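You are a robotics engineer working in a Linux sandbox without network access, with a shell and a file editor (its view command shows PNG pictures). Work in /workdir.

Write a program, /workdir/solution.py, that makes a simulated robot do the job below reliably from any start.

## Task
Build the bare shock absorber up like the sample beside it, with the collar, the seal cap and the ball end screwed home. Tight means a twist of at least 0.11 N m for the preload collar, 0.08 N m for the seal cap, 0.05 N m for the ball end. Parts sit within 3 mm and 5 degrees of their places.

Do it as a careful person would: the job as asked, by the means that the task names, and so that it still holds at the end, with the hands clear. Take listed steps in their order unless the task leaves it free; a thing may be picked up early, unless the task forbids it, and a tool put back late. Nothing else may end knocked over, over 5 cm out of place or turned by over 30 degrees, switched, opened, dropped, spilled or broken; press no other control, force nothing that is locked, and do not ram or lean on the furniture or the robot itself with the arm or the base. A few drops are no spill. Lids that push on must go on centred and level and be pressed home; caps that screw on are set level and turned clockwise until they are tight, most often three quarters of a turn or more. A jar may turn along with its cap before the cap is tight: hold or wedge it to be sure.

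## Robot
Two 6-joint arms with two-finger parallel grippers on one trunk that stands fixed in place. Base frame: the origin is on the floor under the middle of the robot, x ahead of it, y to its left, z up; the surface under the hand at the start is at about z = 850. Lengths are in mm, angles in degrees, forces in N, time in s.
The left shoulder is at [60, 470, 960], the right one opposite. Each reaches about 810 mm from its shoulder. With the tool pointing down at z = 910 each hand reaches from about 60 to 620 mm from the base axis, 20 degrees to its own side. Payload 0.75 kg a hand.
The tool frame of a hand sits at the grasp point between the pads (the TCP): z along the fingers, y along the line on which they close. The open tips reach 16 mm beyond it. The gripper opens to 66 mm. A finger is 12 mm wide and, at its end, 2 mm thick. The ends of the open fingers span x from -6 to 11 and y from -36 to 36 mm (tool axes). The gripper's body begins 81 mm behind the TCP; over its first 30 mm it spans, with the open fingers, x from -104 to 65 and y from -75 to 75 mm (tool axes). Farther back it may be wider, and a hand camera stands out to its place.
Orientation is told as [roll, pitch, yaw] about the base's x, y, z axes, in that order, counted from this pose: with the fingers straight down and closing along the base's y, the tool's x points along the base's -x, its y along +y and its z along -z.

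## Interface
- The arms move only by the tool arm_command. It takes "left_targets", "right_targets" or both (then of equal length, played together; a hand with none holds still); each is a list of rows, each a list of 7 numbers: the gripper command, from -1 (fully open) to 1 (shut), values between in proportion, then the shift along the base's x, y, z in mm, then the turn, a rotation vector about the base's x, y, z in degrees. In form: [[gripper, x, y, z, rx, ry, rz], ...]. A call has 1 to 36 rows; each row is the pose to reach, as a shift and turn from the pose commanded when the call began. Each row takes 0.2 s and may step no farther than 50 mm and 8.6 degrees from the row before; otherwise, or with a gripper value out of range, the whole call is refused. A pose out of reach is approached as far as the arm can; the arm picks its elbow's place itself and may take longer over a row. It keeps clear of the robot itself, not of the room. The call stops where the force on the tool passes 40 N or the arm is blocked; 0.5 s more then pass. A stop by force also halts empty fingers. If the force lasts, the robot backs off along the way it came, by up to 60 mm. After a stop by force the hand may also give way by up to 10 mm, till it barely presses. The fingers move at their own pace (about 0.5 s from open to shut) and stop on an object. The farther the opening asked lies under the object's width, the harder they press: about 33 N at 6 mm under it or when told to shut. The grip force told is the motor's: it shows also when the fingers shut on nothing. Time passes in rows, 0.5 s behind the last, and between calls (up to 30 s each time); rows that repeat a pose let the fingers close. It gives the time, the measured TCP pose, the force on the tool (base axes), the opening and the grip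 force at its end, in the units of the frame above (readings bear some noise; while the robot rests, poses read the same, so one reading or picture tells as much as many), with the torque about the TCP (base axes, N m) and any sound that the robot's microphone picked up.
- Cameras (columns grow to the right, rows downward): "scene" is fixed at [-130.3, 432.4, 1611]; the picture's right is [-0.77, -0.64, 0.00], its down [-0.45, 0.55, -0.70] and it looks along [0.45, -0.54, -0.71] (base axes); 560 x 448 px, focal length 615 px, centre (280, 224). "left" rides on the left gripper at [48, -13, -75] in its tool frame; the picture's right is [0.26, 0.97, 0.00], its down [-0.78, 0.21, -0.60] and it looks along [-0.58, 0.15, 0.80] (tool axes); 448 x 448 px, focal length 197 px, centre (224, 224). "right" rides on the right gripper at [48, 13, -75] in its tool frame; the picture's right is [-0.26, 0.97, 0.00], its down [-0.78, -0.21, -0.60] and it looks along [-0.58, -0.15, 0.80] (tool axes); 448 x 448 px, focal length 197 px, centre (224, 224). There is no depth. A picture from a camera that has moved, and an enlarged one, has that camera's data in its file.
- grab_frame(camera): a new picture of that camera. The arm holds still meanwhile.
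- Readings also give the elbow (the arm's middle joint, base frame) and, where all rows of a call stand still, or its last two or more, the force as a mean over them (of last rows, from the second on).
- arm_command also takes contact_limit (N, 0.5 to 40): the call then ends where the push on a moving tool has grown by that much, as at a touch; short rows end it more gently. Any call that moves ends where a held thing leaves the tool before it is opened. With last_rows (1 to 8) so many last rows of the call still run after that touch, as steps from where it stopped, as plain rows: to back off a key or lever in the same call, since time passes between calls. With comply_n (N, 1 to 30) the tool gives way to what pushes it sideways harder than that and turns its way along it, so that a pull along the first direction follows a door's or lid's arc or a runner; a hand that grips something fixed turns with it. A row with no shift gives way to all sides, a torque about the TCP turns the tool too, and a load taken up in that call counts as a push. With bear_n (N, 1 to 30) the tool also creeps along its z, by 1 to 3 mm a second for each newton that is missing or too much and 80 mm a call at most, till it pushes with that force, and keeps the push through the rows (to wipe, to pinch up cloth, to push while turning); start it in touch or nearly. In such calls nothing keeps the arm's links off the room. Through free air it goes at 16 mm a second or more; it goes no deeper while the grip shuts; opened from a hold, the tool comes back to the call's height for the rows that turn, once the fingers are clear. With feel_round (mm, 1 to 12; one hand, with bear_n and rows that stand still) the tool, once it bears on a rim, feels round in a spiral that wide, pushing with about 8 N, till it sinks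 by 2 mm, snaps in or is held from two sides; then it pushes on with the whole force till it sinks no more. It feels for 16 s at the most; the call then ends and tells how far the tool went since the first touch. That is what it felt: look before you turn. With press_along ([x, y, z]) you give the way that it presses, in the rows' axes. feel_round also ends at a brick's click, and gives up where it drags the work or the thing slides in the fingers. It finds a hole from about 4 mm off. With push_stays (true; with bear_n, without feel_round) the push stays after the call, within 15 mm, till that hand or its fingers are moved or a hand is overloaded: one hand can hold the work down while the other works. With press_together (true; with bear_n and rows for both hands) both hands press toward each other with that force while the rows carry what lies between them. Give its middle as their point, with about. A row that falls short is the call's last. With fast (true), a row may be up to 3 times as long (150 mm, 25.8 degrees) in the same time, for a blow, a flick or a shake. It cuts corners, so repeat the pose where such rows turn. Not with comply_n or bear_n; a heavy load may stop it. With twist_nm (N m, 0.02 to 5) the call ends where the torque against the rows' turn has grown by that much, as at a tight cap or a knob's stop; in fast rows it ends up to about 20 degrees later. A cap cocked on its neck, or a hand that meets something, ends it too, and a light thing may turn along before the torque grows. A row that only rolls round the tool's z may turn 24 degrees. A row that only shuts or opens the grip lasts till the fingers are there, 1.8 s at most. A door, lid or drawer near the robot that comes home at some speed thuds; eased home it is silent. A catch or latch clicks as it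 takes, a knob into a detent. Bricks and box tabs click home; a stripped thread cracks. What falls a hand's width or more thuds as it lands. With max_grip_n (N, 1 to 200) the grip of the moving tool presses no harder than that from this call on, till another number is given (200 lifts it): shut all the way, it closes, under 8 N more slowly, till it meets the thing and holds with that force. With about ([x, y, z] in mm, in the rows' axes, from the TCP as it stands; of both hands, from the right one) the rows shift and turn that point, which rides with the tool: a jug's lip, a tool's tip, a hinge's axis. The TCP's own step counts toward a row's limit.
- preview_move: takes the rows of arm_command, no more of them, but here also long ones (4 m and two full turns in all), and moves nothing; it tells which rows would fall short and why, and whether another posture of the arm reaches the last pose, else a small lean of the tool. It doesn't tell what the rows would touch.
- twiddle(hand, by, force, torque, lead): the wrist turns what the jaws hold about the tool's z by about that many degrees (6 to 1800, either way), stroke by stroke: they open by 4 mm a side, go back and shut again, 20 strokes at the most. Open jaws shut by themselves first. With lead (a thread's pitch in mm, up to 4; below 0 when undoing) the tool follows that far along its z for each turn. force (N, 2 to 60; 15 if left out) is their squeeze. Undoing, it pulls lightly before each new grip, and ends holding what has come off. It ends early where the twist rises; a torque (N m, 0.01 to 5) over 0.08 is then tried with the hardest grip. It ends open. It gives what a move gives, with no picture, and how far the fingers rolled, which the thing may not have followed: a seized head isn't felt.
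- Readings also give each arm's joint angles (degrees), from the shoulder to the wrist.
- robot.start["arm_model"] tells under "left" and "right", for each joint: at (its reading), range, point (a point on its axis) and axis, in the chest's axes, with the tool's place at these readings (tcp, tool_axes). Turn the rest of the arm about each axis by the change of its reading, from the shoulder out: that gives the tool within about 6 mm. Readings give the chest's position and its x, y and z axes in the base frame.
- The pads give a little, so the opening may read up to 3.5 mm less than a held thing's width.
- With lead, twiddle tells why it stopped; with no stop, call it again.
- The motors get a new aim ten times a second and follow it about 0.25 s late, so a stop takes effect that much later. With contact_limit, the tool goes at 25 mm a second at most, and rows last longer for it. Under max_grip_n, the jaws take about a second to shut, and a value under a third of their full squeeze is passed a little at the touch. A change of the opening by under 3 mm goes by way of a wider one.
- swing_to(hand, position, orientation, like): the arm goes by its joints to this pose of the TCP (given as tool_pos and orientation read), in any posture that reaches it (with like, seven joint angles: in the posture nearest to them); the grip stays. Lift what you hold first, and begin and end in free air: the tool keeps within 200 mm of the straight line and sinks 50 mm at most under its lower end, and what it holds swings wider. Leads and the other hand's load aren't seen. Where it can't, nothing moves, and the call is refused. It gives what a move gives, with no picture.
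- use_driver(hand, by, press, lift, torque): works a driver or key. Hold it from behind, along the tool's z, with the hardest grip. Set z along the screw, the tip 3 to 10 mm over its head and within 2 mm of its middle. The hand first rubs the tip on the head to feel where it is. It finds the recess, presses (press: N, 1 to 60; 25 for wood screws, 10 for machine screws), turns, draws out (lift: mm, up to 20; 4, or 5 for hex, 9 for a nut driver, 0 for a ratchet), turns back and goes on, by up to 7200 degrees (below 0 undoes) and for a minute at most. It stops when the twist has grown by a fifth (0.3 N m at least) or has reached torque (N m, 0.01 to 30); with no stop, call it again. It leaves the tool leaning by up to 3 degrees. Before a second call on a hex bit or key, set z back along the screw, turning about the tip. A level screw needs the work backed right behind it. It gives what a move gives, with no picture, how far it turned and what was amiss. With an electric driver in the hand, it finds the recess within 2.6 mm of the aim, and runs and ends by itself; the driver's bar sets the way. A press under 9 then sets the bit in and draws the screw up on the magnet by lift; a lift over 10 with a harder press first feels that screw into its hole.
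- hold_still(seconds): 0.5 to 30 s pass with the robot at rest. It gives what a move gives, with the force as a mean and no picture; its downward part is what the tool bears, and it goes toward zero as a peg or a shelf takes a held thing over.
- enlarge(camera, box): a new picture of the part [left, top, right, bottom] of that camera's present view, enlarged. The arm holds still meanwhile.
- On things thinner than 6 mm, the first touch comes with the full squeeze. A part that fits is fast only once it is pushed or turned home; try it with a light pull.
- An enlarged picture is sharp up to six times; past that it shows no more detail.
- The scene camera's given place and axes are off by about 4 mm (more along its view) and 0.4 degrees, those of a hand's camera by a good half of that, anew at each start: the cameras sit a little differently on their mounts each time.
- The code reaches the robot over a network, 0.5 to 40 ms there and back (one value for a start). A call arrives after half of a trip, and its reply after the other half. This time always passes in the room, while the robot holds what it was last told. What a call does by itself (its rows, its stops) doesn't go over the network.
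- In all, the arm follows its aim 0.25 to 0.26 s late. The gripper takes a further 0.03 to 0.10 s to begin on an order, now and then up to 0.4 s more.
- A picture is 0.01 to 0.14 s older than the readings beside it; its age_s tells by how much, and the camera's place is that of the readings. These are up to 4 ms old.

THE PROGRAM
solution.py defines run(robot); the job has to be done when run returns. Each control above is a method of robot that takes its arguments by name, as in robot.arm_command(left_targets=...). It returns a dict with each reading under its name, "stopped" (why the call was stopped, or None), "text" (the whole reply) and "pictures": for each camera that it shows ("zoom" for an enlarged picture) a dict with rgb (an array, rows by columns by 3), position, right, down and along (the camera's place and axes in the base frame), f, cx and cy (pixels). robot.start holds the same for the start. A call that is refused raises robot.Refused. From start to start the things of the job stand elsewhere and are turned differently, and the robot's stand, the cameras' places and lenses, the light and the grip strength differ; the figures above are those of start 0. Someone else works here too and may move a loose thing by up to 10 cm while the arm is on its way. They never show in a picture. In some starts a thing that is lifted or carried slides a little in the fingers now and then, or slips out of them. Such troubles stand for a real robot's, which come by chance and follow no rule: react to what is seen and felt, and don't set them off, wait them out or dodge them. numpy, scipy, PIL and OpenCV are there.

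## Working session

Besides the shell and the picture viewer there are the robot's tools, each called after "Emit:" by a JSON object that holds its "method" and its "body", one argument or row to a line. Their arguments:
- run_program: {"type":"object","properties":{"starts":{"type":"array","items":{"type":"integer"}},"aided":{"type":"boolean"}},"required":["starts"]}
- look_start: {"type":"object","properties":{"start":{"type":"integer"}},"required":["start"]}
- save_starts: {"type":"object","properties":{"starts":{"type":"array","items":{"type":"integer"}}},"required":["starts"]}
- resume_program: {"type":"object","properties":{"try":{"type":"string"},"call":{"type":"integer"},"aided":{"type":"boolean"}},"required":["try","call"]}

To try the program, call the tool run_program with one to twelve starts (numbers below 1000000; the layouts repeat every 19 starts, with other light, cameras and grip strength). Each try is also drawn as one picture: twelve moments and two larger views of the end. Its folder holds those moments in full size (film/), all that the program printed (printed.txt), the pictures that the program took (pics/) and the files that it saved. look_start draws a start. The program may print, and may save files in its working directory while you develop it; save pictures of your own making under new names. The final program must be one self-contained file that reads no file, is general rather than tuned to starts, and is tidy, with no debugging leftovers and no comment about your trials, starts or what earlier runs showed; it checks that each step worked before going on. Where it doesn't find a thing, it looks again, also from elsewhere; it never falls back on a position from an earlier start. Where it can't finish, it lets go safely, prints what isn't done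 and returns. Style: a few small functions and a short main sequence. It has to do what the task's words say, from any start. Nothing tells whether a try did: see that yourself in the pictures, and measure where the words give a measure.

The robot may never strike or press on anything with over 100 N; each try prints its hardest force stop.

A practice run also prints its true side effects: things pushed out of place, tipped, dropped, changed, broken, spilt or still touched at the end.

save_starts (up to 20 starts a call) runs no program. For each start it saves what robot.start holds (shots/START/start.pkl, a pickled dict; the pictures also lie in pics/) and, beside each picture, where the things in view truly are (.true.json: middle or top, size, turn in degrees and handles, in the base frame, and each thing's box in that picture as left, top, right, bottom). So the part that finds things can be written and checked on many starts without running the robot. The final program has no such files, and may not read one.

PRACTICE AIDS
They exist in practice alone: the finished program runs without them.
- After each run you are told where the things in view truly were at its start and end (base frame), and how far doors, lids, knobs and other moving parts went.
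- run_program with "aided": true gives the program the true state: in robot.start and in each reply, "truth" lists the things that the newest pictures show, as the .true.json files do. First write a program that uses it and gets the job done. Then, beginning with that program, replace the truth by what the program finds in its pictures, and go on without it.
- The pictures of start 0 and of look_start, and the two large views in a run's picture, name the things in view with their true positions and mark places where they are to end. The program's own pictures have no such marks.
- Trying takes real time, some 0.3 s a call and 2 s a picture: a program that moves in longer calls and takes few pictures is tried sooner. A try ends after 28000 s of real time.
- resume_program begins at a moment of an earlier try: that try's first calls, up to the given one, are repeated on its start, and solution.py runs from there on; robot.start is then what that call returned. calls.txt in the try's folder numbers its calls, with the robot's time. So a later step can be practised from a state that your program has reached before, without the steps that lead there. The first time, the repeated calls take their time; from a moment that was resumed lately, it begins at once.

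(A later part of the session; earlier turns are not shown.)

```bash
cd /workdir && ls runs/013_start9 | head -80 | tr '\n' ' '; wc runs/013_start9/printed.txt; cut -c1-260 runs/013_start9/printed.txt | head -120
```

```text
calls.txt film film.png log.pkl pics printed.txt solution.py t000.jpg t000.pkl t001.jpg t001.pkl t002.jpg t002.pkl t003.jpg t003.pkl t004.jpg t004.pkl t005.jpg t005.pkl t006.jpg t006.pkl t007.jpg t007.pkl t008.jpg t008.pkl t009.jpg t009.pkl t010.jpg t010.pkl t011.jpg t011.pkl t012.jpg t012.pkl t013.jpg t013.pkl t014.jpg t014.pkl t015.jpg t015.pkl t016.jpg t016.pkl t017.jpg t017.pkl t018.jpg t018.pkl t019.jpg t019.pkl t020.jpg t020.pkl t021.jpg t021.pkl t022.jpg t022.pkl t023.jpg t023.pkl t024.jpg t024.pkl t025.jpg t025.pkl t026.jpg t026.pkl t027.jpg t027.pkl t028.jpg t028.pkl t029.jpg t029.pkl t030.jpg t030.pkl t031.jpg t031.pkl t032.jpg t032.pkl t033.jpg t033.pkl t034.jpg t034.pkl t035.jpg t035.pkl t036.jpg   228  4342 21815 runs/013_start9/printed.txt
GRASP preload collar 15.33682455987665 left -130 8.0 True
[0] t=5 fingers l share 0.99 [-1.3   0.76  0.75  0.01 -0.   -0.01]
[1] t=5 stand l share 0.85 [-8.88  4.68 -2.05 -1.55  4.48  2.24]
[2] t=8 stand l share 0.85 [-0.9  -1.41  0.9  -0.55 -0.41  0.06]
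[3] t=14 stand l share 0.86 [ 1.13  0.25 -0.42  0.05  0.26  0.02]
cal [ 1.24  0.02 -0.12 -4.71 -1.51 -2.42 -7.45 -7.06  0.77  0.14 -0.01 -0.03  0.18 -0.15  0.03]
GRASP preload collar 12.33682455987665 left -130 8.0 True
[4] t=22 scan l share 0.00
[5] t=24 table preload collar l share 0.53 [-0.76 -0.8   0.25  0.01 -0.02  0.  ]
  settle 3 [-0.48  0.17 -0.15]
shut tips [ 98.55 119.46   2.92] tilt 8.3 F [-5.  4. -0.] Mz -0.09 lag6 0.4 w 28.0 23.2 ([475.0, 200.0, 855.0], -85.0, 0)
[6] t=34 stand l share 0.86 [-0.3  -0.04  0.49  0.    0.    0.07]
[7] t=34 held preload collar l share 0.49 [-0.08  0.19  0.19 -0.01 -0.14  0.  ] grip [-0.07  0.18 20.84] [  8.37  -0.72 -56.68]
  settle 9 [ 0.58  0.29 -1.04]
through tips [ 0.94 -0.55 80.52] tilt 8.0 F [  7. -10.   3.] Mz -0.09 lag6 0.5 w 27.4 22.9 ([375.0, 80.0, 932.0], -15.0, 0)
[8] t=50 held preload collar l share 0.42 [-0.22  0.1   0.36  0.04  0.16  0.  ] grip [ 0.2   0.28 20.51] [  8.21  -0.77 -56.7 ]
low 42.8 tips [ 0.39 -0.76 45.21] tilt 7.5 F [-0. -1.  2.] Mz 0.05 lag6 -0.4 w 27.4 23.2 ([375.0, 80.0, 897.0], -15.0, 1)
open tips [ 0.51 -0.78 45.12] tilt 7.5 F [ 0. -1.  4.] Mz 0.07 lag6 -0.4 w 37.5 0.1 ([375.0, 80.0, 892.0], -15.0, 0)
STROKES 0 63.9275435927923 -206.0724564072077
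  settle 2 [-0.06  0.56  0.66]
shut tips [ 0.08 -1.14 39.18] tilt 0.7 F [ 2. -2.  2.] Mz -0.03 lag6 0.1 w 28.1 12.3 ([375.0, 80.0, 892.0], -15.0, 0)
turned 67 tips [ 0.21 -0.66 38.72] tilt 0.8 F [ 2. -4.  5.] Mz 0.11 lag6 -0.4 w 28.1 12.7 ([375.0, 80.0, 891.0], -83.0, 0)
turned 135 tips [ 0.52 -0.36 38.54] tilt 0.8 F [ 5. -5.  5.] Mz 0.12 lag6 -0.5 w 28.1 12.3 ([375.0, 80.0, 891.0], -149.0, 0)
turned 202 tips [ 0.62 -0.48 38.23] tilt 0.9 F [ 4. -4.  4.] Mz 0.1 lag6 -0.4 w 28.1 12.3 ([375.0, 80.0, 891.0], 143.0, 0)
turned 270 tips [ 1.76 -1.11 38.87] tilt 1.3 F [ 7. -8.  3.] Mz 0.1 lag6 -0.2 w 28.1 12.5 ([375.0, 80.0, 891.0], 77.0, 0)
  settle 8 [ 0.31 -0.65  0.23]
shut tips [ 0.53  0.15 39.7 ] tilt 0.4 F [ 3. -4.  8.] Mz 0.04 lag6 -0.0 w 27.9 12.0 ([375.0, 80.0, 891.0], 89.0, 0)
turned 337 tips [ 1.03 -0.51 39.12] tilt 0.7 F [-3.  2.  4.] Mz 0.09 lag6 -0.5 w 27.4 13.5 ([375.0, 80.0, 891.0], 27.0, 0)
turned 405 tips [ 0.55 -1.36 38.77] tilt 0.8 F [ 1. -2.  5.] Mz 0.1 lag6 -0.4 w 27.4 13.2 ([375.0, 80.0, 891.0], -41.0, 0)
turned 472 tips [-0.03 -1.24 38.5 ] tilt 0.7 F [ 3. -3.  8.] Mz 0.15 lag6 -0.5 w 27.4 12.7 ([375.0, 80.0, 890.0], -108.0, 0)
turned 540 tips [ 0.97 -0.98 38.9 ] tilt 1.0 F [ 6. -8.  9.] Mz 0.09 lag6 -0.5 w 27.4 13.6 ([375.0, 80.0, 890.0], -173.0, 0)
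  settle 2 [-0.61  0.1  -0.69]
shut tips [ 0.46 -0.07 40.85] tilt 0.3 F [-4.  5. -0.] Mz 0.09 lag6 -0.0 w 27.6 12.9 ([375.0, 80.0, 890.0], -173.0, 0)
turned 607 tips [ 0.87 -0.54 40.47] tilt 0.3 F [-1. -1.  7.] Mz 0.12 lag6 -0.3 w 27.6 13.1 ([375.0, 80.0, 890.0], 120.0, 0)
turned 675 tips [ 0.89 -1.28 40.11] tilt 0.3 F [ 1. -2.  8.] Mz 0.08 lag6 -0.5 w 27.4 12.4 ([375.0, 80.0, 890.0], 52.0, 0)
turned 742 tips [ 0.02 -1.12 39.66] tilt 0.3 F [-0. -2.  7.] Mz 0.07 lag6 -0.5 w 27.4 12.7 ([375.0, 80.0, 890.0], -16.0, 0)
turned 810 tips [-0.27 -0.59 39.55] tilt 0.3 F [-4.  2.  5.] Mz 0.1 lag6 -0.4 w 27.4 13.0 ([375.0, 80.0, 889.0], -84.0, 0)
  settle 9 [ 0.79 -0.08  0.09]
shut tips [ 0.68 -0.22 40.27] tilt 0.4 F [ 4. -6.  1.] Mz 0.01 lag6 -0.2 w 27.4 13.5 ([375.0, 80.0, 889.0], -84.0, 0)
turned 877 tips [ 0.97 -0.61 39.98] tilt 0.7 F [ 5. -7.  6.] Mz 0.08 lag6 -0.2 w 27.4 13.1 ([375.0, 80.0, 889.0], -152.0, 0)
turned 945 tips [ 0.42 -1.03 39.64] tilt 0.7 F [ 3. -6.  3.] Mz 0.12 lag6 -0.6 w 27.4 12.3 ([375.0, 80.0, 889.0], 141.0, 0)
turned 1012 tips [-0.1  -0.8  39.32] tilt 0.6 F [-0. -1.  0.] Mz 0.1 lag6 -0.3 w 27.4 12.6 ([375.0, 80.0, 889.0], 74.0, 0)
turned 1080 tips [ 0.11 -0.48 39.33] tilt 0.6 F [ 3. -3.  3.] Mz 0.2 lag6 -0.5 w 27.4 13.5 ([375.0, 80.0, 889.0], 7.0, 0)
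  settle 1 [ 0.02 -0.51  0.25]
shut tips [ 0.59 -0.24 40.37] tilt 0.5 F [-2.  2. -0.] Mz -0.04 lag6 0.3 w 27.6 13.3 ([375.0, 80.0, 889.0], 7.0, 0)
turned 1147 tips [ 1.26 -0.78 39.85] tilt 0.9 F [ 1. -1.  2.] Mz 0.2 lag6 -0.5 w 28.1 12.1 ([375.0, 80.0, 889.0], -15.0, 0)
turned 1215 tips [ 0.19  0.66 39.18] tilt 0.6 F [-1. -1.  2.] Mz 0.12 lag6 -0.5 w 27.4 12.7 ([375.0, 80.0, 889.0], -15.0, 0)
  settle 9 [-0.11  0.27 -0.28]
tight tips [ 0.42 -0.41 40.42] tilt 0.7 F [ 2. -4.  3.] Mz 0.3 lag6 -1.0 w 27.9 23.0 ([375.0, 80.0, 889.0], -15.0, 0)
tight tips [ 0.52 -0.31 40.32] tilt 0.7 F [ 2. -3.  1.] Mz 0.34 lag6 -0.7 w 28.0 23.1 ([375.0, 80.0, 889.0], -15.0, 0)
tight tips [ 0.52 -0.31 40.32] tilt 0.7 F [ 2. -4.  2.] Mz 0.32 lag6 -0.8 w 28.0 23.1 ([375.0, 80.0, 889.0], -15.0, 0)
tight tips [ 0.52 -0.2  40.32] tilt 0.7 F [ 2. -4.  2.] Mz 0.31 lag6 -0.9 w 28.0 22.8 ([375.0, 80.0, 889.0], -15.0, 0)
tight tips [ 0.62 -0.2  40.22] tilt 0.7 F [ 1. -2.  2.] Mz 0.34 lag6 -0.8 w 27.9 23.4 ([375.0, 80.0, 889.0], -15.0, 0)
tight tips [ 0.66 -0.34 39.95] tilt 0.8 F [ 1. -3.  1.] Mz 0.2 lag6 -0.5 w 27.4 23.3 ([375.0, 80.0, 889.0], -15.0, 0)
tight tips [-0.1  -1.07 39.9 ] tilt 0.9 F [ 1. -3.  1.] Mz 0.44 lag6 -0.9 w 27.4 22.9 ([375.0, 80.0, 889.0], -15.0, 0)
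[9] t=160 stand l share 0.80 [ 0.65  0.08  0.21 -0.01 -0.14 -0.05]
[10] t=160 mounted preload collar l share 0.00
DONE tips [-28.52   2.82 171.4 ] tilt 0.2 F [  7. -10.   3.] Mz 0.07 lag6 -0.5 w 37.4 0.1 ([375.0, 80.0, 889.0], -15.0, 0)
GRASP spacer ring 6.949837813637975 left -180 15.999999999999995 True
[11] t=168 scan l share 0.00
[12] t=170 table spacer ring l share 0.44 [-0.16 -1.06  0.12  0.01 -0.01 -0.  ]
  settle 2 [-0.06 -0.48  0.27]
shut tips [106.77 234.39   2.35] tilt 15.6 F [-6.  3.  0.] Mz 0.02 lag6 0.0 w 26.5 23.3 ([484.0, 316.0, 854.0], 92.0, 0)
[13] t=181 stand l share 0.84 [-0.49 -0.32  0.03 -0.05  0.04 -0.02]
[14] t=181 held spacer ring l share 0.49 [ 0.28  0.12  0.06 -0.    0.37 -0.  ] grip [ 1.11  0.12 20.78] [ 15.09  -0.33 -55.28]
  settle 8 [ 0.12 -0.24 -0.7 ]
through tips [ 1.29 -0.88 76.24] tilt 15.3 F [ 3. -6.  1.] Mz -0.07 lag6 0.5 w 26.5 23.3 ([375.0, 81.0, 927.0], -139.0, 1)
[15] t=195 held spacer ring l share 0.43 [-0.11 -0.04  0.24  0.02 -0.31  0.  ] grip [ 1.28  0.08 20.58] [ 15.39  -0.35 -55.19]
low 46.6 tips [ 1.18 -1.46 48.62] tilt 15.3 F [-3.  2.  1.] Mz -0.04 lag6 0.5 w 26.5 23.6 ([375.0, 80.0, 899.0], -139.0, 1)
open tips [ 1.97 -1.63 46.12] tilt 15.3 F [ 2. -3.  2.] Mz -0.06 lag6 0.5 w 37.4 0.1 ([375.0, 80.0, 897.0], -139.0, 0)
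[16] t=203 stand l share 0.81 [ 0.34  0.06 -0.02  0.   -0.06  0.02]
[17] t=203 mounted spacer ring l share 0.00
DONE tips [-28.56   2.24 173.01] tilt 0.2 F [ 7. -8.  3.] Mz -0.12 lag6 0.6 w 37.4 0.1 ([375.0, 80.0, 897.0], -139.0, 0)
GRASP seal cap 4.749071013332331 left -130 -0.0 True
[18] t=211 scan l share 0.00
[19] t=212 table seal cap l share 0.60 [-0.82 -0.7   0.05  0.01 -0.11 -0.  ]
  settle 3 [ 0.31  0.73 -0.16]
shut tips [62.08 14.05  3.97] tilt 0.3 F [-8.  7. -0.] Mz -0.09 lag6 0.2 w 17.9 23.3 ([438.0, 96.0, 856.0], -163.0, 0)
[20] t=223 stand l share 0.82 [-0.2  -0.1  -0.14  0.    0.13 -0.02]
[21] t=223 held seal cap l share 0.45 [ 0.13  0.16 -0.25 -0.01 -0.03  0.  ] grip [ 0.91  0.16 22.31] [ -0.15  -0.18 -57.3 ]
  settle 8 [ 0.07 -0.37  0.32]
through tips [  0.16  -0.32 133.08] tilt 0.4 F [ 1. -2.  1.] Mz 0.08 lag6 -0.4 w 17.9 23.4 ([375.0, 81.0, 984.0], -81.0, 0)
[22] t=235 held seal cap l share 0.48 [-0.02 -0.04 -0.09  0.01 -0.05 -0.  ] grip [ 0.93  0.12 22.41] [ -0.1   -0.19 -57.3 ]
low 86.7 tips [ 0.65 -0.75 91.01] tilt 0.7 F [ 1. -2.  2.] Mz 0.04 lag6 -0.2 w 17.9 22.7 ([375.0, 80.0, 942.0], -81.0, 1)
open tips [ 0.09  0.18 90.37] tilt 0.3 F [-2.  4.  0.] Mz 0.02 lag6 -0.2 w 28.8 0.0 ([375.0, 80.0, 939.0], -81.0, 0)
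STROKES 0 103.92754359279229 -206.0724564072077
  settle 6 [ 0.27  0.15 -0.63]
shut tips [-0.07 -0.57 87.42] tilt 0.4 F [-5.  6.  0.] Mz 0.04 lag6 -0.0 w 18.1 12.7 ([375.0, 80.0, 940.0], -80.0, 0)
turned 62 tips [-0.07 -0.46 86.53] tilt 0.4 F [-3.  3.  2.] Mz 0.12 lag6 -0.3 w 18.1 12.8 ([375.0, 80.0, 939.0], -140.0, 0)
turned 124 tips [-0.04 -0.36 86.35] tilt 0.4 F [-1. -1.  4.] Mz 0.1 lag6 -0.2 w 18.1 12.3 ([375.0, 80.0, 939.0], 158.0, 0)
turned 186 tips [ 0.18 -0.27 86.17] tilt 0.4 F [ 2. -4.  7.] Mz 0.1 lag6 -0.2 w 18.1 12.8 ([375.0, 80.0, 938.0], 96.0, 0)
turned 248 tips [ 0.28 -0.27 85.97] tilt 0.4 F [-0. -2.  3.] Mz 0.12 lag6 -0.6 w 18.1 12.3 ([375.0, 80.0, 938.0], 35.0, 0)
turned 310 tips [ 0.27 -0.46 85.78] tilt 0.4 F [ 0. -2.  5.] Mz 0.09 lag6 -0.1 w 18.1 12.5 ([375.0, 80.0, 938.0], -27.0, 0)
  settle 1 [ 0.04 -0.48  0.17]
shut tips [ 0.06 -0.71 86.66] tilt 0.1 F [-4.  7.  1.] Mz -0.04 lag6 0.3 w 18.3 13.4 ([375.0, 80.0, 938.0], -26.0, 0)
turned 372 tips [-0.12 -0.58 86.49] tilt 0.1 F [ 1. -1.  5.] Mz 0.14 lag6 -0.4 w 18.3 13.1 ([375.0, 80.0, 938.0], -87.0, 0)
turned 434 tips [-0.28 -0.24 86.33] tilt 0.2 F [-1.  3.  3.] Mz 0.12 lag6 -0.4 w 18.3 12.7 ([375.0, 80.0, 938.0], -149.0, 0)
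turned 496 tips [-0.05  0.05 86.15] tilt 0.3 F [-1.  2.  5.] Mz 0.13 lag6 -0.6 w 18.3 12.4 ([375.0, 80.0, 938.0], 149.0, 0)
turned 558 tips [ 0.14 -0.05 85.86] tilt 0.3 F [-2.  2.  2.] Mz 0.11 lag6 -0.5 w 18.3 12.8 ([375.0, 80.0, 937.0], 87.0, 0)
turned 620 tips [ 0.27 -0.38 85.67] tilt 0.3 F [ 4. -5.  8.] Mz 0.06 lag6 -0.4 w 18.3 12.6 ([375.0, 80.0, 937.0], 26.0, 0)
  settle 8 [-0.2   0.68 -0.62]
shut tips [ 0.17 -0.79 85.57] tilt 0.4 F [ 0. -1.  1.] Mz -0.04 lag6 0.6 w 18.3 12.4 ([375.0, 80.0, 937.0], 26.0, 0)
turned 682 tips [-0.31 -0.55 85.39] tilt 0.3 F [ 2. -2.  6.] Mz 0.1 lag6 -0.3 w 18.3 11.9 ([375.0, 80.0, 937.0], -35.0, 0)
turned 744 tips [-0.3  -0.33 85.3 ] tilt 0.3 F [ 2. -3.  8.] Mz 0.1 lag6 -0.4 w 18.3 12.6 ([375.0, 80.0, 937.0], -97.0, 0)
turned 806 tips [ 0.16  0.08 85.05] tilt 0.4 F [ 3. -5.  8.] Mz 0.13 lag6 -0.6 w 18.3 12.6 ([375.0, 80.0, 937.0], -159.0, 0)
turned 868 tips [ 0.79  0.06 84.79] tilt 0.5 F [ 1. -2.  5.] Mz 0.12 lag6 -0.4 w 18.3 12.6 ([375.0, 80.0, 936.0], 139.0, 0)
turned 930 tips [ 0.9 -0.5 84.6] tilt 0.6 F [ 2. -4.  6.] Mz 0.08 lag6 -0.3 w 18.3 12.8 ([375.0, 80.0, 936.0], 77.0, 0)
  settle 4 [ 0.7  -0.03  0.69]
shut tips [-0.38  0.66 81.54] tilt 0.1 F [ 2. -3.  2.] Mz -0.13 lag6 0.5 w 18.1 12.6 ([375.0, 80.0, 936.0], 77.0, 0)
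turned 992 tips [ 0.71  0.47 81.32] tilt 0.3 F [ 1. -2.  2.] Mz 0.07 lag6 -0.4 w 18.1 12.4 ([375.0, 80.0, 936.0], 15.0, 0)
turned 1054 tips [ 1.23 -0.52 81.33] tilt 0.6 F [ 1. -2.  1.] Mz 0.08 lag6 -0.3 w 18.1 13.1 ([375.0, 80.0, 936.0], -47.0, 0)
turned 1116 tips [-0.3   2.27 81.12] tilt 0.4 F [-1. -0.  4.] Mz 0.22 lag6 -0.4 w 18.1 12.0 ([375.0, 80.0, 936.0], -87.0, 0)
turned 1178 tips [ 7.32  5.72 80.7 ] tilt 0.7 F [ 4. -2.  2.] Mz 0.08 lag6 -0.4 w 13.9 13.6 ([375.0, 80.0, 936.0], -88.0, 0)
turned 1240 tips [13.56 -4.4  82.16] tilt 3.0 F [ 13. -17.  -4.] Mz 0.3 lag6 -1.0 w 1.1 9.5 ([375.0, 80.0, 936.0], -88.0, 0)
  settle 2 [ 0.46 -0.23 -0.34]
tight tips [-0.12  0.32 83.89] tilt 0.3 F [ 6. -7.  0.] Mz 0.16 lag6 -0.5 w 18.1 23.2 ([375.0, 80.0, 936.0], -88.0, 0)
tight tips [-0.12  0.42 83.8 ] tilt 0.3 F [ 5. -8.  1.] Mz 0.13 lag6 -0.6 w 18.1 22.9 ([375.0, 80.0, 936.0], -88.0, 0)
tight tips [-0.15  0.31 83.78] tilt 0.4 F [ 7. -6.  1.] Mz 0.16 lag6 -0.0 w 18.1 22.1 ([375.0, 80.0, 936.0], -88.0, 0)
tight tips [-0.11  0.41 83.8 ] tilt 0.3 F [ 6. -7.  1.] Mz 0.19 lag6 -0.7 w 18.1 22.7 ([375.0, 80.0, 936.0], -88.0, 0)
tight tips [-0.1   0.41 83.8 ] tilt 0.3 F [ 5. -5.  1.] Mz 0.1 lag6 -0.3 w 17.9 22.9 ([375.0, 80.0, 936.0], -88.0, 0)
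```

```bash
cd /workdir && cut -c1-220 runs/013_start9/printed.txt | sed -n 121,228p
```

```text
tight tips [-0.11  0.73 84.  ] tilt 0.3 F [ 2. -2.  0.] Mz 0.19 lag6 -0.3 w 17.8 23.1 ([375.0, 80.0, 936.0], -89.0, 0)
tight tips [ 0.21  0.91 84.02] tilt 0.3 F [ 6. -8.  1.] Mz 0.25 lag6 -0.4 w 17.9 23.4 ([375.0, 80.0, 936.0], -97.0, 0)
[23] t=335 stand l share 0.82 [-0.03  0.32  0.35  0.03 -0.05 -0.02]
[24] t=335 mounted seal cap l share 0.00
DONE tips [-29.89   1.07 170.26] tilt 0.4 F [ 7. -9.  4.] Mz 0.09 lag6 -0.3 w 27.9 0.1 ([375.0, 80.0, 936.0], -97.0, 0)
GRASP bump stop 0.2858873469184271 left 30 -0.0 True
[25] t=338 scan l share 0.00
[26] t=340 table bump stop l share 0.78 [-0.47 -1.14  0.1  -0.11 -0.02 -0.  ]
  settle 2 [0.06 0.51 0.53]
shut tips [ 22.96 201.72   2.3 ] tilt 0.2 F [-2.  1.  0.] Mz -0.06 lag6 -0.0 w 13.2 22.7 ([399.0, 283.0, 858.0], -74.0, 6)
[27] t=350 stand l share 0.81 [-0.18 -0.27 -0.1  -0.01  0.02 -0.01]
[28] t=350 held bump stop l share 0.56 [ 1.06  0.47  0.11 -0.01  0.1   0.  ] grip [-0.4   0.46 20.29] [  0.1   -0.09 -57.3 ]
  settle 1 [ 0.16  0.44 -0.22]
through tips [ -0.2    0.06 133.89] tilt 0.4 F [ 8. -8.  5.] Mz -0.05 lag6 0.3 w 12.3 23.2 ([374.0, 80.0, 988.0], -144.0, 0)
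[29] t=355 held bump stop l share 0.37 [ 0.09  0.2   0.02 -0.02 -0.01 -0.  ] grip [-0.49  0.67 20.27] [  0.11  -0.07 -57.3 ]
low 96.2 tips [-0.02 -0.45 98.32] tilt 0.6 F [-3.  4.  0.] Mz -0.06 lag6 0.3 w 12.3 22.9 ([375.0, 80.0, 953.0], -144.0, 1)
open tips [-0.34 -0.11 97.6 ] tilt 0.5 F [-1.  2.  2.] Mz -0.05 lag6 0.3 w 23.2 0.1 ([375.0, 80.0, 947.0], -144.0, 0)
[30] t=363 stand l share 0.81 [ 0.58  0.05 -0.19  0.01 -0.04  0.07]
[31] t=363 mounted bump stop l share 0.00
DONE tips [-30.58   0.6  173.32] tilt 0.3 F [ 4. -4.  0.] Mz -0.09 lag6 0.3 w 23.2 0.1 ([375.0, 80.0, 947.0], -144.0, 0)
GRASP shock spring 0.009787416996153299 left -50 -0.0 True
[32] t=368 scan l share 0.00
[33] t=369 table shock spring l share 0.00 [-0.  0.  0.  0.  0. -0.]
  settle 7 [ 0.04 -0.09 -0.45]
shut tips [-91.94  -5.21  45.85] tilt 0.8 F [-4.  6.  0.] Mz 0.05 lag6 -0.3 w 23.7 23.2 ([284.0, 75.0, 883.0], 12.0, 0)
[34] t=381 stand l share 0.82 [-0.12 -0.21  0.14 -0.09 -0.02 -0.06]
[35] t=381 held shock spring l share 0.00 [ 0. -0.  0. -0. -0. -0.] grip [-0.43  0.   63.95] [  0.78   0.19 -57.29]
  settle 6 [0.21 0.33 0.18]
through tips [ -0.37  -0.29 131.71] tilt 0.9 F [ 8. -9.  2.] Mz -0.07 lag6 0.4 w 23.7 22.9 ([375.0, 79.0, 969.0], 12.0, 0)
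[36] t=393 held shock spring l share 0.00 [ 0. -0.  0. -0. -0. -0.] grip [-0.43  0.   63.95] [  0.78   0.19 -57.29]
low 53.1 tips [-0.23 -0.58 98.94] tilt 0.7 F [ 2. -2.  3.] Mz -0.01 lag6 -0.2 w 23.7 23.0 ([375.0, 79.0, 936.0], 12.0, 0)
open tips [-0.14 -0.57 98.73] tilt 0.6 F [-2.  2.  1.] Mz 0.05 lag6 -0.2 w 33.6 0.1 ([375.0, 79.0, 934.0], 12.0, 0)
[37] t=400 stand l share 0.80 [-0.19  0.24 -0.03  0.11 -0.    0.02]
[38] t=400 mounted shock spring l share 0.00
DONE tips [-29.63   0.35 172.8 ] tilt 0.4 F [ 8. -9.  3.] Mz -0.07 lag6 0.6 w 33.6 0.1 ([375.0, 79.0, 934.0], 12.0, 0)
GRASP spring cup 2.166872204786535 left -120 -8.0 True
[39] t=407 scan l share 0.00
[40] t=409 table spring cup l share 0.86 [-0.47 -1.61 -0.58  0.02 -0.01 -0.  ]
  settle 9 [-1.07  0.34 -0.48]
shut tips [-31.02 172.15   3.92] tilt 8.4 F [ 1. -0.  1.] Mz -0.02 lag6 0.3 w 27.0 23.2 ([346.0, 256.0, 857.0], 106.0, 3)
[41] t=426 stand l share 0.86 [ 0.19 -0.72  0.19 -0.07  0.07  0.01]
[42] t=426 held spring cup l share 0.35 [ 0.4   0.35 -0.04 -0.05 -0.01 -0.  ] grip [ 3.49  0.35 21.49] [ -8.17  -1.54 -56.69]
  settle 4 [-0.44  0.18  0.61]
through tips [  1.91  -2.11 130.95] tilt 8.4 F [ 8. -7.  1.] Mz -0.12 lag6 0.5 w 27.0 23.4 ([375.0, 80.0, 983.0], 176.0, 3)
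[43] t=435 held spring cup l share 0.38 [-0.08 -0.03  0.09 -0.06  0.05 -0.  ] grip [ 3.55  0.32 21.39] [ -8.23  -1.47 -56.69]
low 114.9 tips [  2.19  -2.64 118.68] tilt 8.8 F [1. 0. 3.] Mz -0.06 lag6 0.2 w 27.0 23.1 ([375.0, 80.0, 971.0], 176.0, 3)
open tips [  1.39  -2.37 117.28] tilt 8.5 F [0. 1. 2.] Mz -0.06 lag6 0.2 w 37.0 0.1 ([375.0, 80.0, 968.0], 176.0, 0)
[44] t=442 stand l share 0.82 [-0.06  0.46 -0.    0.04 -0.09 -0.01]
[45] t=442 mounted spring cup l share 0.00
DONE tips [-28.47   0.37 175.51] tilt 0.6 F [-5.  7. -4.] Mz -0.08 lag6 0.7 w 37.0 0.0 ([375.0, 80.0, 968.0], 176.0, 0)
GRASP ball end 1.6145588079220523 left -160 8.0 True
[46] t=451 scan l share 0.00
[47] t=452 table ball end l share 0.00 [-0. -0.  0. -0.  0. -0.]
  settle 5 [ 0.43 -0.2  -0.26]
shut tips [-79.36  64.53   4.15] tilt 7.9 F [-3.  3.  0.] Mz 0.06 lag6 -0.1 w 10.9 23.4 ([296.0, 146.0, 865.0], 4.0, 0)
[48] t=466 stand l share 0.85 [-0.43  0.19  0.13  0.03  0.07 -0.02]
[49] t=466 held ball end l share 0.00 [ 0. -0.  0. -0. -0.  0.] grip [-0.07  0.   22.28] [  7.89  -0.31 -56.75]
  settle 9 [-0.18 -0.12  0.64]
through tips [  0.41  -0.15 130.37] tilt 8.0 F [ 11. -10.   3.] Mz -0.02 lag6 0.0 w 10.9 23.7 ([375.0, 80.0, 991.0], 115.0, 0)
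[50] t=479 held ball end l share 0.00 [ 0. -0.  0. -0. -0.  0.] grip [-0.07  0.   22.28] [  7.89  -0.31 -56.75]
low 126.2 tips [  0.24  -0.9  130.31] tilt 8.0 F [ 10. -11.   3.] Mz -0.04 lag6 0.4 w 10.9 22.9 ([375.0, 80.0, 991.0], 115.0, 0)
open tips [  0.14  -0.79 130.42] tilt 8.0 F [ 8. -8.  1.] Mz -0.09 lag6 0.3 w 23.9 0.0 ([375.0, 80.0, 991.0], 115.0, 0)
STROKES 0 103.92754359279229 -206.0724564072077
  settle 1 [ 0.45 -0.55 -0.47]
shut tips [  0.14   0.27 133.83] tilt 0.4 F [-1.  2. -1.] Mz -0.08 lag6 0.3 w 10.9 13.6 ([375.0, 80.0, 993.0], 114.0, 0)
turned 62 tips [  0.98   0.6  131.56] tilt 0.4 F [ 1. -1.  1.] Mz 0.1 lag6 -0.3 w 10.9 13.6 ([375.0, 80.0, 991.0], 53.0, 0)
turned 124 tips [  0.43  -0.17 131.2 ] tilt 0.6 F [ 1. -2.  2.] Mz 0.11 lag6 -0.5 w 10.6 13.1 ([375.0, 80.0, 990.0], -16.0, 0)
turned 186 tips [  0.17  -0.35 131.16] tilt 0.4 F [ 1. -1.  2.] Mz 0.11 lag6 -0.5 w 10.6 13.0 ([375.0, 80.0, 990.0], -78.0, 0)
turned 248 tips [ -0.1   -0.43 130.92] tilt 0.5 F [ 1. -2.  2.] Mz 0.09 lag6 -0.4 w 10.6 12.6 ([375.0, 80.0, 990.0], -141.0, 0)
turned 310 tips [ -0.2   -0.1  130.81] tilt 0.5 F [-3.  3. -2.] Mz 0.11 lag6 -0.4 w 10.6 12.4 ([375.0, 80.0, 990.0], 157.0, 0)
  settle 4 [ 0.28 -0.15 -0.49]
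shut tips [ -0.24   0.78 131.28] tilt 0.5 F [-6.  8.  1.] Mz -0.03 lag6 0.3 w 11.2 12.5 ([375.0, 80.0, 990.0], 157.0, 0)
turned 372 tips [  0.86   0.62 131.15] tilt 0.3 F [-4.  5.  0.] Mz 0.1 lag6 -0.2 w 11.2 12.7 ([375.0, 80.0, 990.0], 95.0, 0)
turned 434 tips [  0.94  -0.56 130.93] tilt 0.4 F [-3.  2.  0.] Mz 0.12 lag6 -0.5 w 11.2 12.3 ([375.0, 80.0, 990.0], 33.0, 0)
turned 496 tips [  0.45  -1.27 130.45] tilt 0.4 F [ 6. -8.  9.] Mz 0.07 lag6 -0.3 w 11.1 11.5 ([375.0, 80.0, 990.0], -30.0, 0)
turned 558 tips [ -0.41  -0.72 130.4 ] tilt 0.5 F [ 4. -6.  8.] Mz 0.09 lag6 -0.4 w 11.1 12.2 ([375.0, 80.0, 990.0], -92.0, 0)
turned 620 tips [ -0.52   0.17 130.12] tilt 0.4 F [ 1. -0.  4.] Mz 0.13 lag6 -0.4 w 11.1 11.6 ([375.0, 80.0, 989.0], -154.0, 0)
  settle 2 [ 0.24  0.46 -0.31]
shut tips [ -0.04   0.52 129.99] tilt 0.5 F [-1.  1.  0.] Mz -0.04 lag6 0.2 w 11.2 10.8 ([375.0, 80.0, 989.0], -153.0, 0)
turned 682 tips [  0.51   0.51 129.83] tilt 0.4 F [ 3. -3.  4.] Mz 0.09 lag6 -0.4 w 11.1 13.3 ([375.0, 80.0, 989.0], 146.0, 0)
turned 744 tips [  0.73  -0.25 129.45] tilt 0.2 F [ 2. -3.  3.] Mz 0.08 lag6 -0.3 w 11.1 13.3 ([375.0, 80.0, 989.0], 83.0, 0)
turned 806 tips [  0.3   -0.55 129.24] tilt 0.3 F [ 0. -1.  4.] Mz 0.1 lag6 -0.3 w 11.1 13.5 ([375.0, 80.0, 989.0], 21.0, 0)
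turned 868 tips [ -0.02  -0.53 129.34] tilt 0.3 F [ 3. -5.  5.] Mz 0.09 lag6 -0.3 w 11.1 13.6 ([375.0, 80.0, 989.0], -41.0, 0)
turned 930 tips [ -0.17  -0.01 129.17] tilt 0.2 F [ 2. -2.  6.] Mz 0.11 lag6 -0.4 w 11.1 13.6 ([375.0, 80.0, 989.0], -104.0, 0)
  settle 6 [ 0.36 -0.67  0.28]
shut tips [  0.12   0.41 130.78] tilt 0.3 F [ 3. -2.  0.] Mz -0.05 lag6 0.4 w 11.1 13.3 ([375.0, 80.0, 989.0], -103.0, 0)
turned 992 tips [  0.67   0.29 130.72] tilt 0.4 F [-4.  3.  0.] Mz 0.12 lag6 -0.2 w 11.1 13.3 ([375.0, 80.0, 989.0], -165.0, 0)
turned 1054 tips [  0.6   -0.37 130.63] tilt 0.6 F [ 3. -3.  5.] Mz 0.08 lag6 -0.4 w 11.1 13.6 ([375.0, 80.0, 989.0], 133.0, 0)
turned 1116 tips [  0.3   -0.67 130.45] tilt 0.6 F [ 2. -2.  5.] Mz 0.08 lag6 -0.4 w 11.1 13.9 ([375.0, 80.0, 988.0], 71.0, 0)
turned 1178 tips [ -0.25  -0.55 130.12] tilt 0.4 F [ 4. -6.  8.] Mz 0.07 lag6 -0.2 w 11.2 13.7 ([375.0, 80.0, 988.0], 9.0, 0)
turned 1240 tips [ -0.23   0.11 130.24] tilt 0.4 F [-2.  3.  0.] Mz 0.11 lag6 -0.1 w 11.2 14.0 ([375.0, 80.0, 988.0], -53.0, 0)
  settle 9 [-0.18 -0.02 -1.54]
shut tips [  0.2   -0.06 126.88] tilt 0.5 F [ 2. -1.  2.] Mz -0.06 lag6 0.4 w 11.2 14.3 ([375.0, 80.0, 988.0], -53.0, 0)
turned 1302 tips [  0.4   -0.06 126.77] tilt 0.5 F [ 3. -5.  7.] Mz 0.09 lag6 -0.4 w 11.2 14.1 ([375.0, 80.0, 988.0], -114.0, 0)
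turned 1364 tips [  0.41  -0.19 126.68] tilt 0.5 F [ 2. -2.  2.] Mz 0.11 lag6 -0.3 w 11.2 14.6 ([375.0, 80.0, 988.0], -176.0, 0)
turned 1426 tips [  0.3   -0.3  126.46] tilt 0.5 F [ 3. -3.  5.] Mz 0.07 lag6 -0.4 w 11.2 14.1 ([375.0, 80.0, 988.0], 122.0, 0)
turned 1488 tips [  1.62   0.85 126.48] tilt 0.5 F [ 4. -4.  6.] Mz 0.13 lag6 -0.5 w 10.6 12.1 ([375.0, 80.0, 988.0], 83.0, 0)
turned 1550 tips [  2.13  -0.78 126.18] tilt 0.8 F [ 7. -8.  6.] Mz 0.15 lag6 -0.5 w 10.8 13.2 ([375.0, 80.0, 988.0], 30.0, 0)
  settle 9 [0.92 0.69 1.02]
shut tips [  0.2    0.16 130.48] tilt 0.2 F [-4.  4.  0.] Mz 0.08 lag6 0.1 w 11.5 13.4 ([375.0, 80.0, 988.0], 31.0, 0)
turned 1612 tips [  1.49   0.88 128.36] tilt 0.5 F [-0. -0.  5.] Mz 0.07 lag6 -0.2 w 11.1 12.4 ([375.0, 80.0, 988.0], 29.0, 0)
turned 1674 tips [  1.81  -0.91 127.82] tilt 0.4 F [-2.  1.  0.] Mz 0.21 lag6 -0.5 w 10.8 11.7 ([375.0, 80.0, 988.0], 28.0, 0)
turned 1736 tips [  0.38  -0.52 127.3 ] tilt 0.2 F [ 4. -5.  6.] Mz 0.15 lag6 -0.6 w 11.2 13.2 ([375.0, 80.0, 988.0], 22.0, 0)
turned 1798 tips [  0.69   0.02 127.12] tilt 0.3 F [ 1. -3.  5.] Mz 0.14 lag6 -0.5 w 11.2 12.7 ([375.0, 80.0, 988.0], 21.0, 0)
turned 1860 tips [  4.64  -1.86 127.11] tilt 1.0 F [ 3. -4.  2.] Mz 0.13 lag6 -0.3 w 10.4 12.6 ([375.0, 80.0, 988.0], 19.0, 0)
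[51] t=610 stand l share 0.81 [ 0.29 -0.31 -0.5   0.21 -0.05 -0.  ]
[52] t=610 mounted ball end l share 0.00
DONE tips [-29.     1.24 170.35] tilt 0.3 F [ 7. -9.  3.] Mz 0.09 lag6 0.0 w 24.4 0.1 ([375.0, 80.0, 988.0], 19.0, 0)
```

View /workdir/runs/013_start9/film.png

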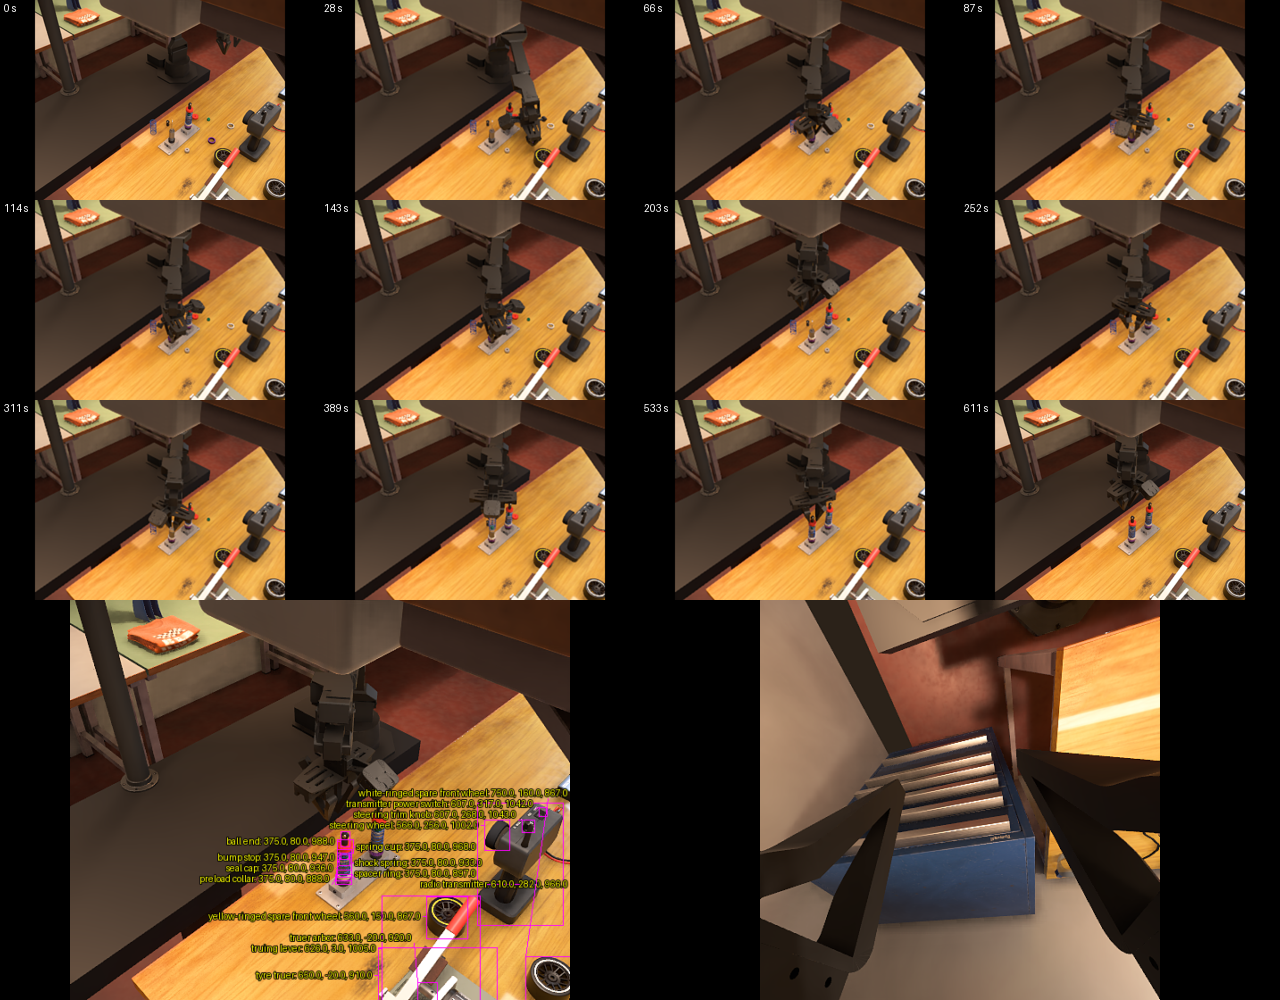

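```bash
cd /workdir && grep -l -i "twist" runs/*/printed.txt; for r in 010_start9 011_start9 011_start15; do echo == $r; grep -n -i -B3 -A4 "stopp\|twist" runs/$r/printed.txt | cut -c1-330 | head -40; done
```

```text
runs/008_start9/printed.txt
== 010_start9
== 011_start9
37-turned tips [-0.76 -1.05 39.75] tilt 0.9 F [-0. -0.  2.] Mz 0.14 lag6 -0.8 w 27.4 12.8 ([375.0, 80.0, 889.0], 162.0, 0)
38-  settle 0 [ 0.11 -0.01  0.13]
39-shut tips [ 0.32 -0.45 40.19] tilt 0.9 F [-5.  5. -0.] Mz -0.1 lag6 0.3 w 27.4 13.3 ([375.0, 80.0, 889.0], 161.0, 0)
40:turned tips [-3.13 -1.16 40.28] tilt 0.9 F [ 0. -0.  4.] Mz -0.11 lag6 0.0 w 27.9 13.7 ([375.0, 80.0, 889.0], 138.0, 0) stopped in row 3 (left hand): the torque grew by the amount asked; the commanded pose is now the measured one
41-shut tips [ 0.89 -0.26 41.83] tilt 0.8 F [-2.  4.  0.] Mz -0.05 lag6 -1.3 w 27.9 23.5 ([375.0, 80.0, 889.0], 138.0, 0)
42:tightened tips [-1.66 -1.15 41.61] tilt 0.6 F [-1.  0. -0.] Mz -0.17 lag6 0.0 w 27.2 22.8 ([375.0, 80.0, 889.0], 136.0, 0) stopped in row 23 (left hand): the torque grew by the amount asked; the commanded pose is now the measured one
43-[9] t=166 table spacer ring l share 0.55 [-4.66 -1.25 -0.4  -0.11 -0.46  0.47]
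44-Traceback (most recent call last):
45-  File "<frozen runpy>", line 203, in _run_module_as_main
46-  File "<frozen runpy>", line 88, in _run_code
--
56-    self.move(goal)
57-    ~~~~~~~~~^^^^^^
58-  File "solution.py", line 424, in move
59:    stopped = self.play(list(piece), **options)
60-  File "solution.py", line 402, in play
61:    stopped = self.send(commands, **options)
62-  File "solution.py", line 390, in send
63-    self.reading = self.robot.arm_command(**{f"{self.side}_targets": rows + rows[-1:] * rest}, **options)
64-                   ~~~~~~~~~~~~~~~~~~~~~~^^^^^^^^^^^^^^^^^^^^^^^^^^^^^^^^^^^^^^^^^^^^^^^^^^^^^^^^^^^^^^^^
== 011_start15
19-open tips [-0.71 -0.48 40.78] tilt 2.2 F [-1. -2. 10.] Mz -0.09 lag6 -0.0 w 37.2 0.1 ([325.0, -270.0, 892.0], 154.0, 0)
20-  settle 9 [-0.3   0.61  0.22]
21-shut tips [-1.07 -1.06 39.01] tilt 0.5 F [ 3.  3. -0.] Mz -0.01 lag6 -0.1 w 27.7 11.2 ([325.0, -270.0, 892.0], 154.0, 0)
22:turned tips [-1.56 -2.44 39.33] tilt 0.4 F [-0.  0. -0.] Mz 0.02 lag6 0.0 w 27.6 11.6 ([325.0, -270.0, 892.0], 141.0, 0) stopped in row 3 (right hand): the torque grew by the amount asked; the commanded pose is now the measured one
23-shut tips [-2.39 -1.47 39.53] tilt 0.7 F [1. 1. 1.] Mz 0.0 lag6 -1.1 w 27.1 30.8 ([325.0, -270.0, 892.0], 141.0, 0)
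24-tightened tips [-1.94 -2.04 39.54] tilt 0.4 F [1. 0. 2.] Mz -0.09 lag6 -1.0 w 27.1 30.9 ([325.0, -270.0, 892.0], 169.0, 0)
25-[9] t=92 table spacer ring r share 0.72 [-4.23 -3.01  0.55 -0.24 -0.66 -0.43]
26-  settle 9 [ 0.66  0.88 -0.64]
--
38-[13] t=140 table seal cap r share 0.66 [-4.06 -2.8  -1.69  0.11  1.37  0.42]
39-  settle 9 [12.5   4.69 -1.39]
40-miss [12.5   4.69 -1.39]
41:at part tips [ -9.73 -87.59   2.37] tilt 3.9 F [-2. -0.  7.] Mz 0.04 lag6 0.0 w 40.9 0.1 ([327.0, -352.0, 856.0], 68.0, 0) stops so far: 12, the hardest at 71 N stopped in row 2 (right hand): the force on the tool passed its limit at 64 N (the readings are from after the stop); the commanded pose is now the measured one
42-shut tips [ -8.6  -87.07   2.44] tilt 3.9 F [0. 0. 2.] Mz 0.03 lag6 0.0 w 0.0 18.3 ([331.0, -361.0, 856.0], 71.0, 0) stops so far: 12, the hardest at 71 N
43-[14] t=153 held seal cap r share 0.00 [0. 0. 0. 0. 0. 0.] grip [-11.47   4.36  22.33] [ -1.78  -3.52 -57.16]
44:lifted tips [ -6.05 -91.15   1.27] tilt 5.2 F [-1. -2.  5.] Mz 0.02 lag6 0.0 w 0.0 0.0 ([336.0, -365.0, 856.0], 82.0, 0) stops so far: 13, the hardest at 71 N stopped in row 3 (right hand): the force on the tool passed its limit at 45 N (the readings are from after the stop); the commanded pose is now the measured one
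45-[15] t=157 stand r share 0.89 [-0.19 -0.71  0.07 -0.06  0.01  0.05]
46-[16] t=157 held seal cap r share 0.00 [ 0.  0.  0. -0.  0.  0.] grip [-11.47   4.36  22.33] [ -1.78  -3.52 -57.16]
47-  settle 6 [-0.29 -0.17 -0.41]
48-on tip tips [-11.93  -3.47 132.13] tilt 4.0 F [1. 2. 3.] Mz -0.1 lag6 -0.4 w 0.0 0.1 ([336.0, -365.0, 856.0], 82.0, 0) stops so far: 13, the hardest at 71 N
--
52-shut tips [ 0.94  0.78 85.34] tilt 0.9 F [-2. -0.  2.] Mz -0.1 lag6 0.9 w 12.5 11.0 ([336.0, -365.0, 856.0], 82.0, 0) stops so far: 13, the hardest at 71 N
53-turned tips [ 1.15  0.48 85.41] tilt 2.3 F [-1. -0. -0.] Mz -0.21 lag6 0.0 w 12.6 15.7 ([336.0, -365.0, 856.0], 82.0, 0) right hand out of reach, approached as far as the arm can: row 9 (row 9: joint 6 at its end (1 is at the shoulder); short by 1.0 mm and 16.0 degrees) stops so far: 13, the hardest at 71 N
54-shut tips [ 1.89  0.11 85.6 ] tilt 2.5 F [-1. -2. -1.] Mz 0.15 lag6 0.4 w 12.5 31.0 ([336.0, -365.0, 856.0], 82.0, 0) stops so far: 13, the hardest at 71 N
55:tightened tips [ 1.99  0.11 85.6 ] tilt 2.5 F [ 1. -1.  1.] Mz 0.45 lag6 0.0 w 12.5 31.3 ([336.0, -365.0, 856.0], 82.0, 0) stops so far: 13, the hardest at 71 N stopped in row 4 (right hand): the torque grew by the amount asked; the commanded pose is now the measured one
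56-[17] t=207 table bump stop r share 0.83 [-3.49 -2.32  1.65 -0.08  0.18 -0.24]
57-Traceback (most recent call last):
58-  File "<frozen runpy>", line 203, in _run_module_as_main
59-  File "<frozen runpy>", line 88, in _run_code
--
72-    self.play([q])
73-    ~~~~~~~~~^^^^^
74-  File "solution.py", line 402, in play
75:    stopped = self.send(commands, **options)
76-  File "solution.py", line 390, in send
77-    self.reading = self.robot.arm_command(**{f"{self.side}_targets": rows + rows[-1:] * rest}, **options)
78-                   ~~~~~~~~~~~~~~~~~~~~~~^^^^^^^^^^^^^^^^^^^^^^^^^^^^^^^^^^^^^^^^^^^^^^^^^^^^^^^^^^^^^^^^
```

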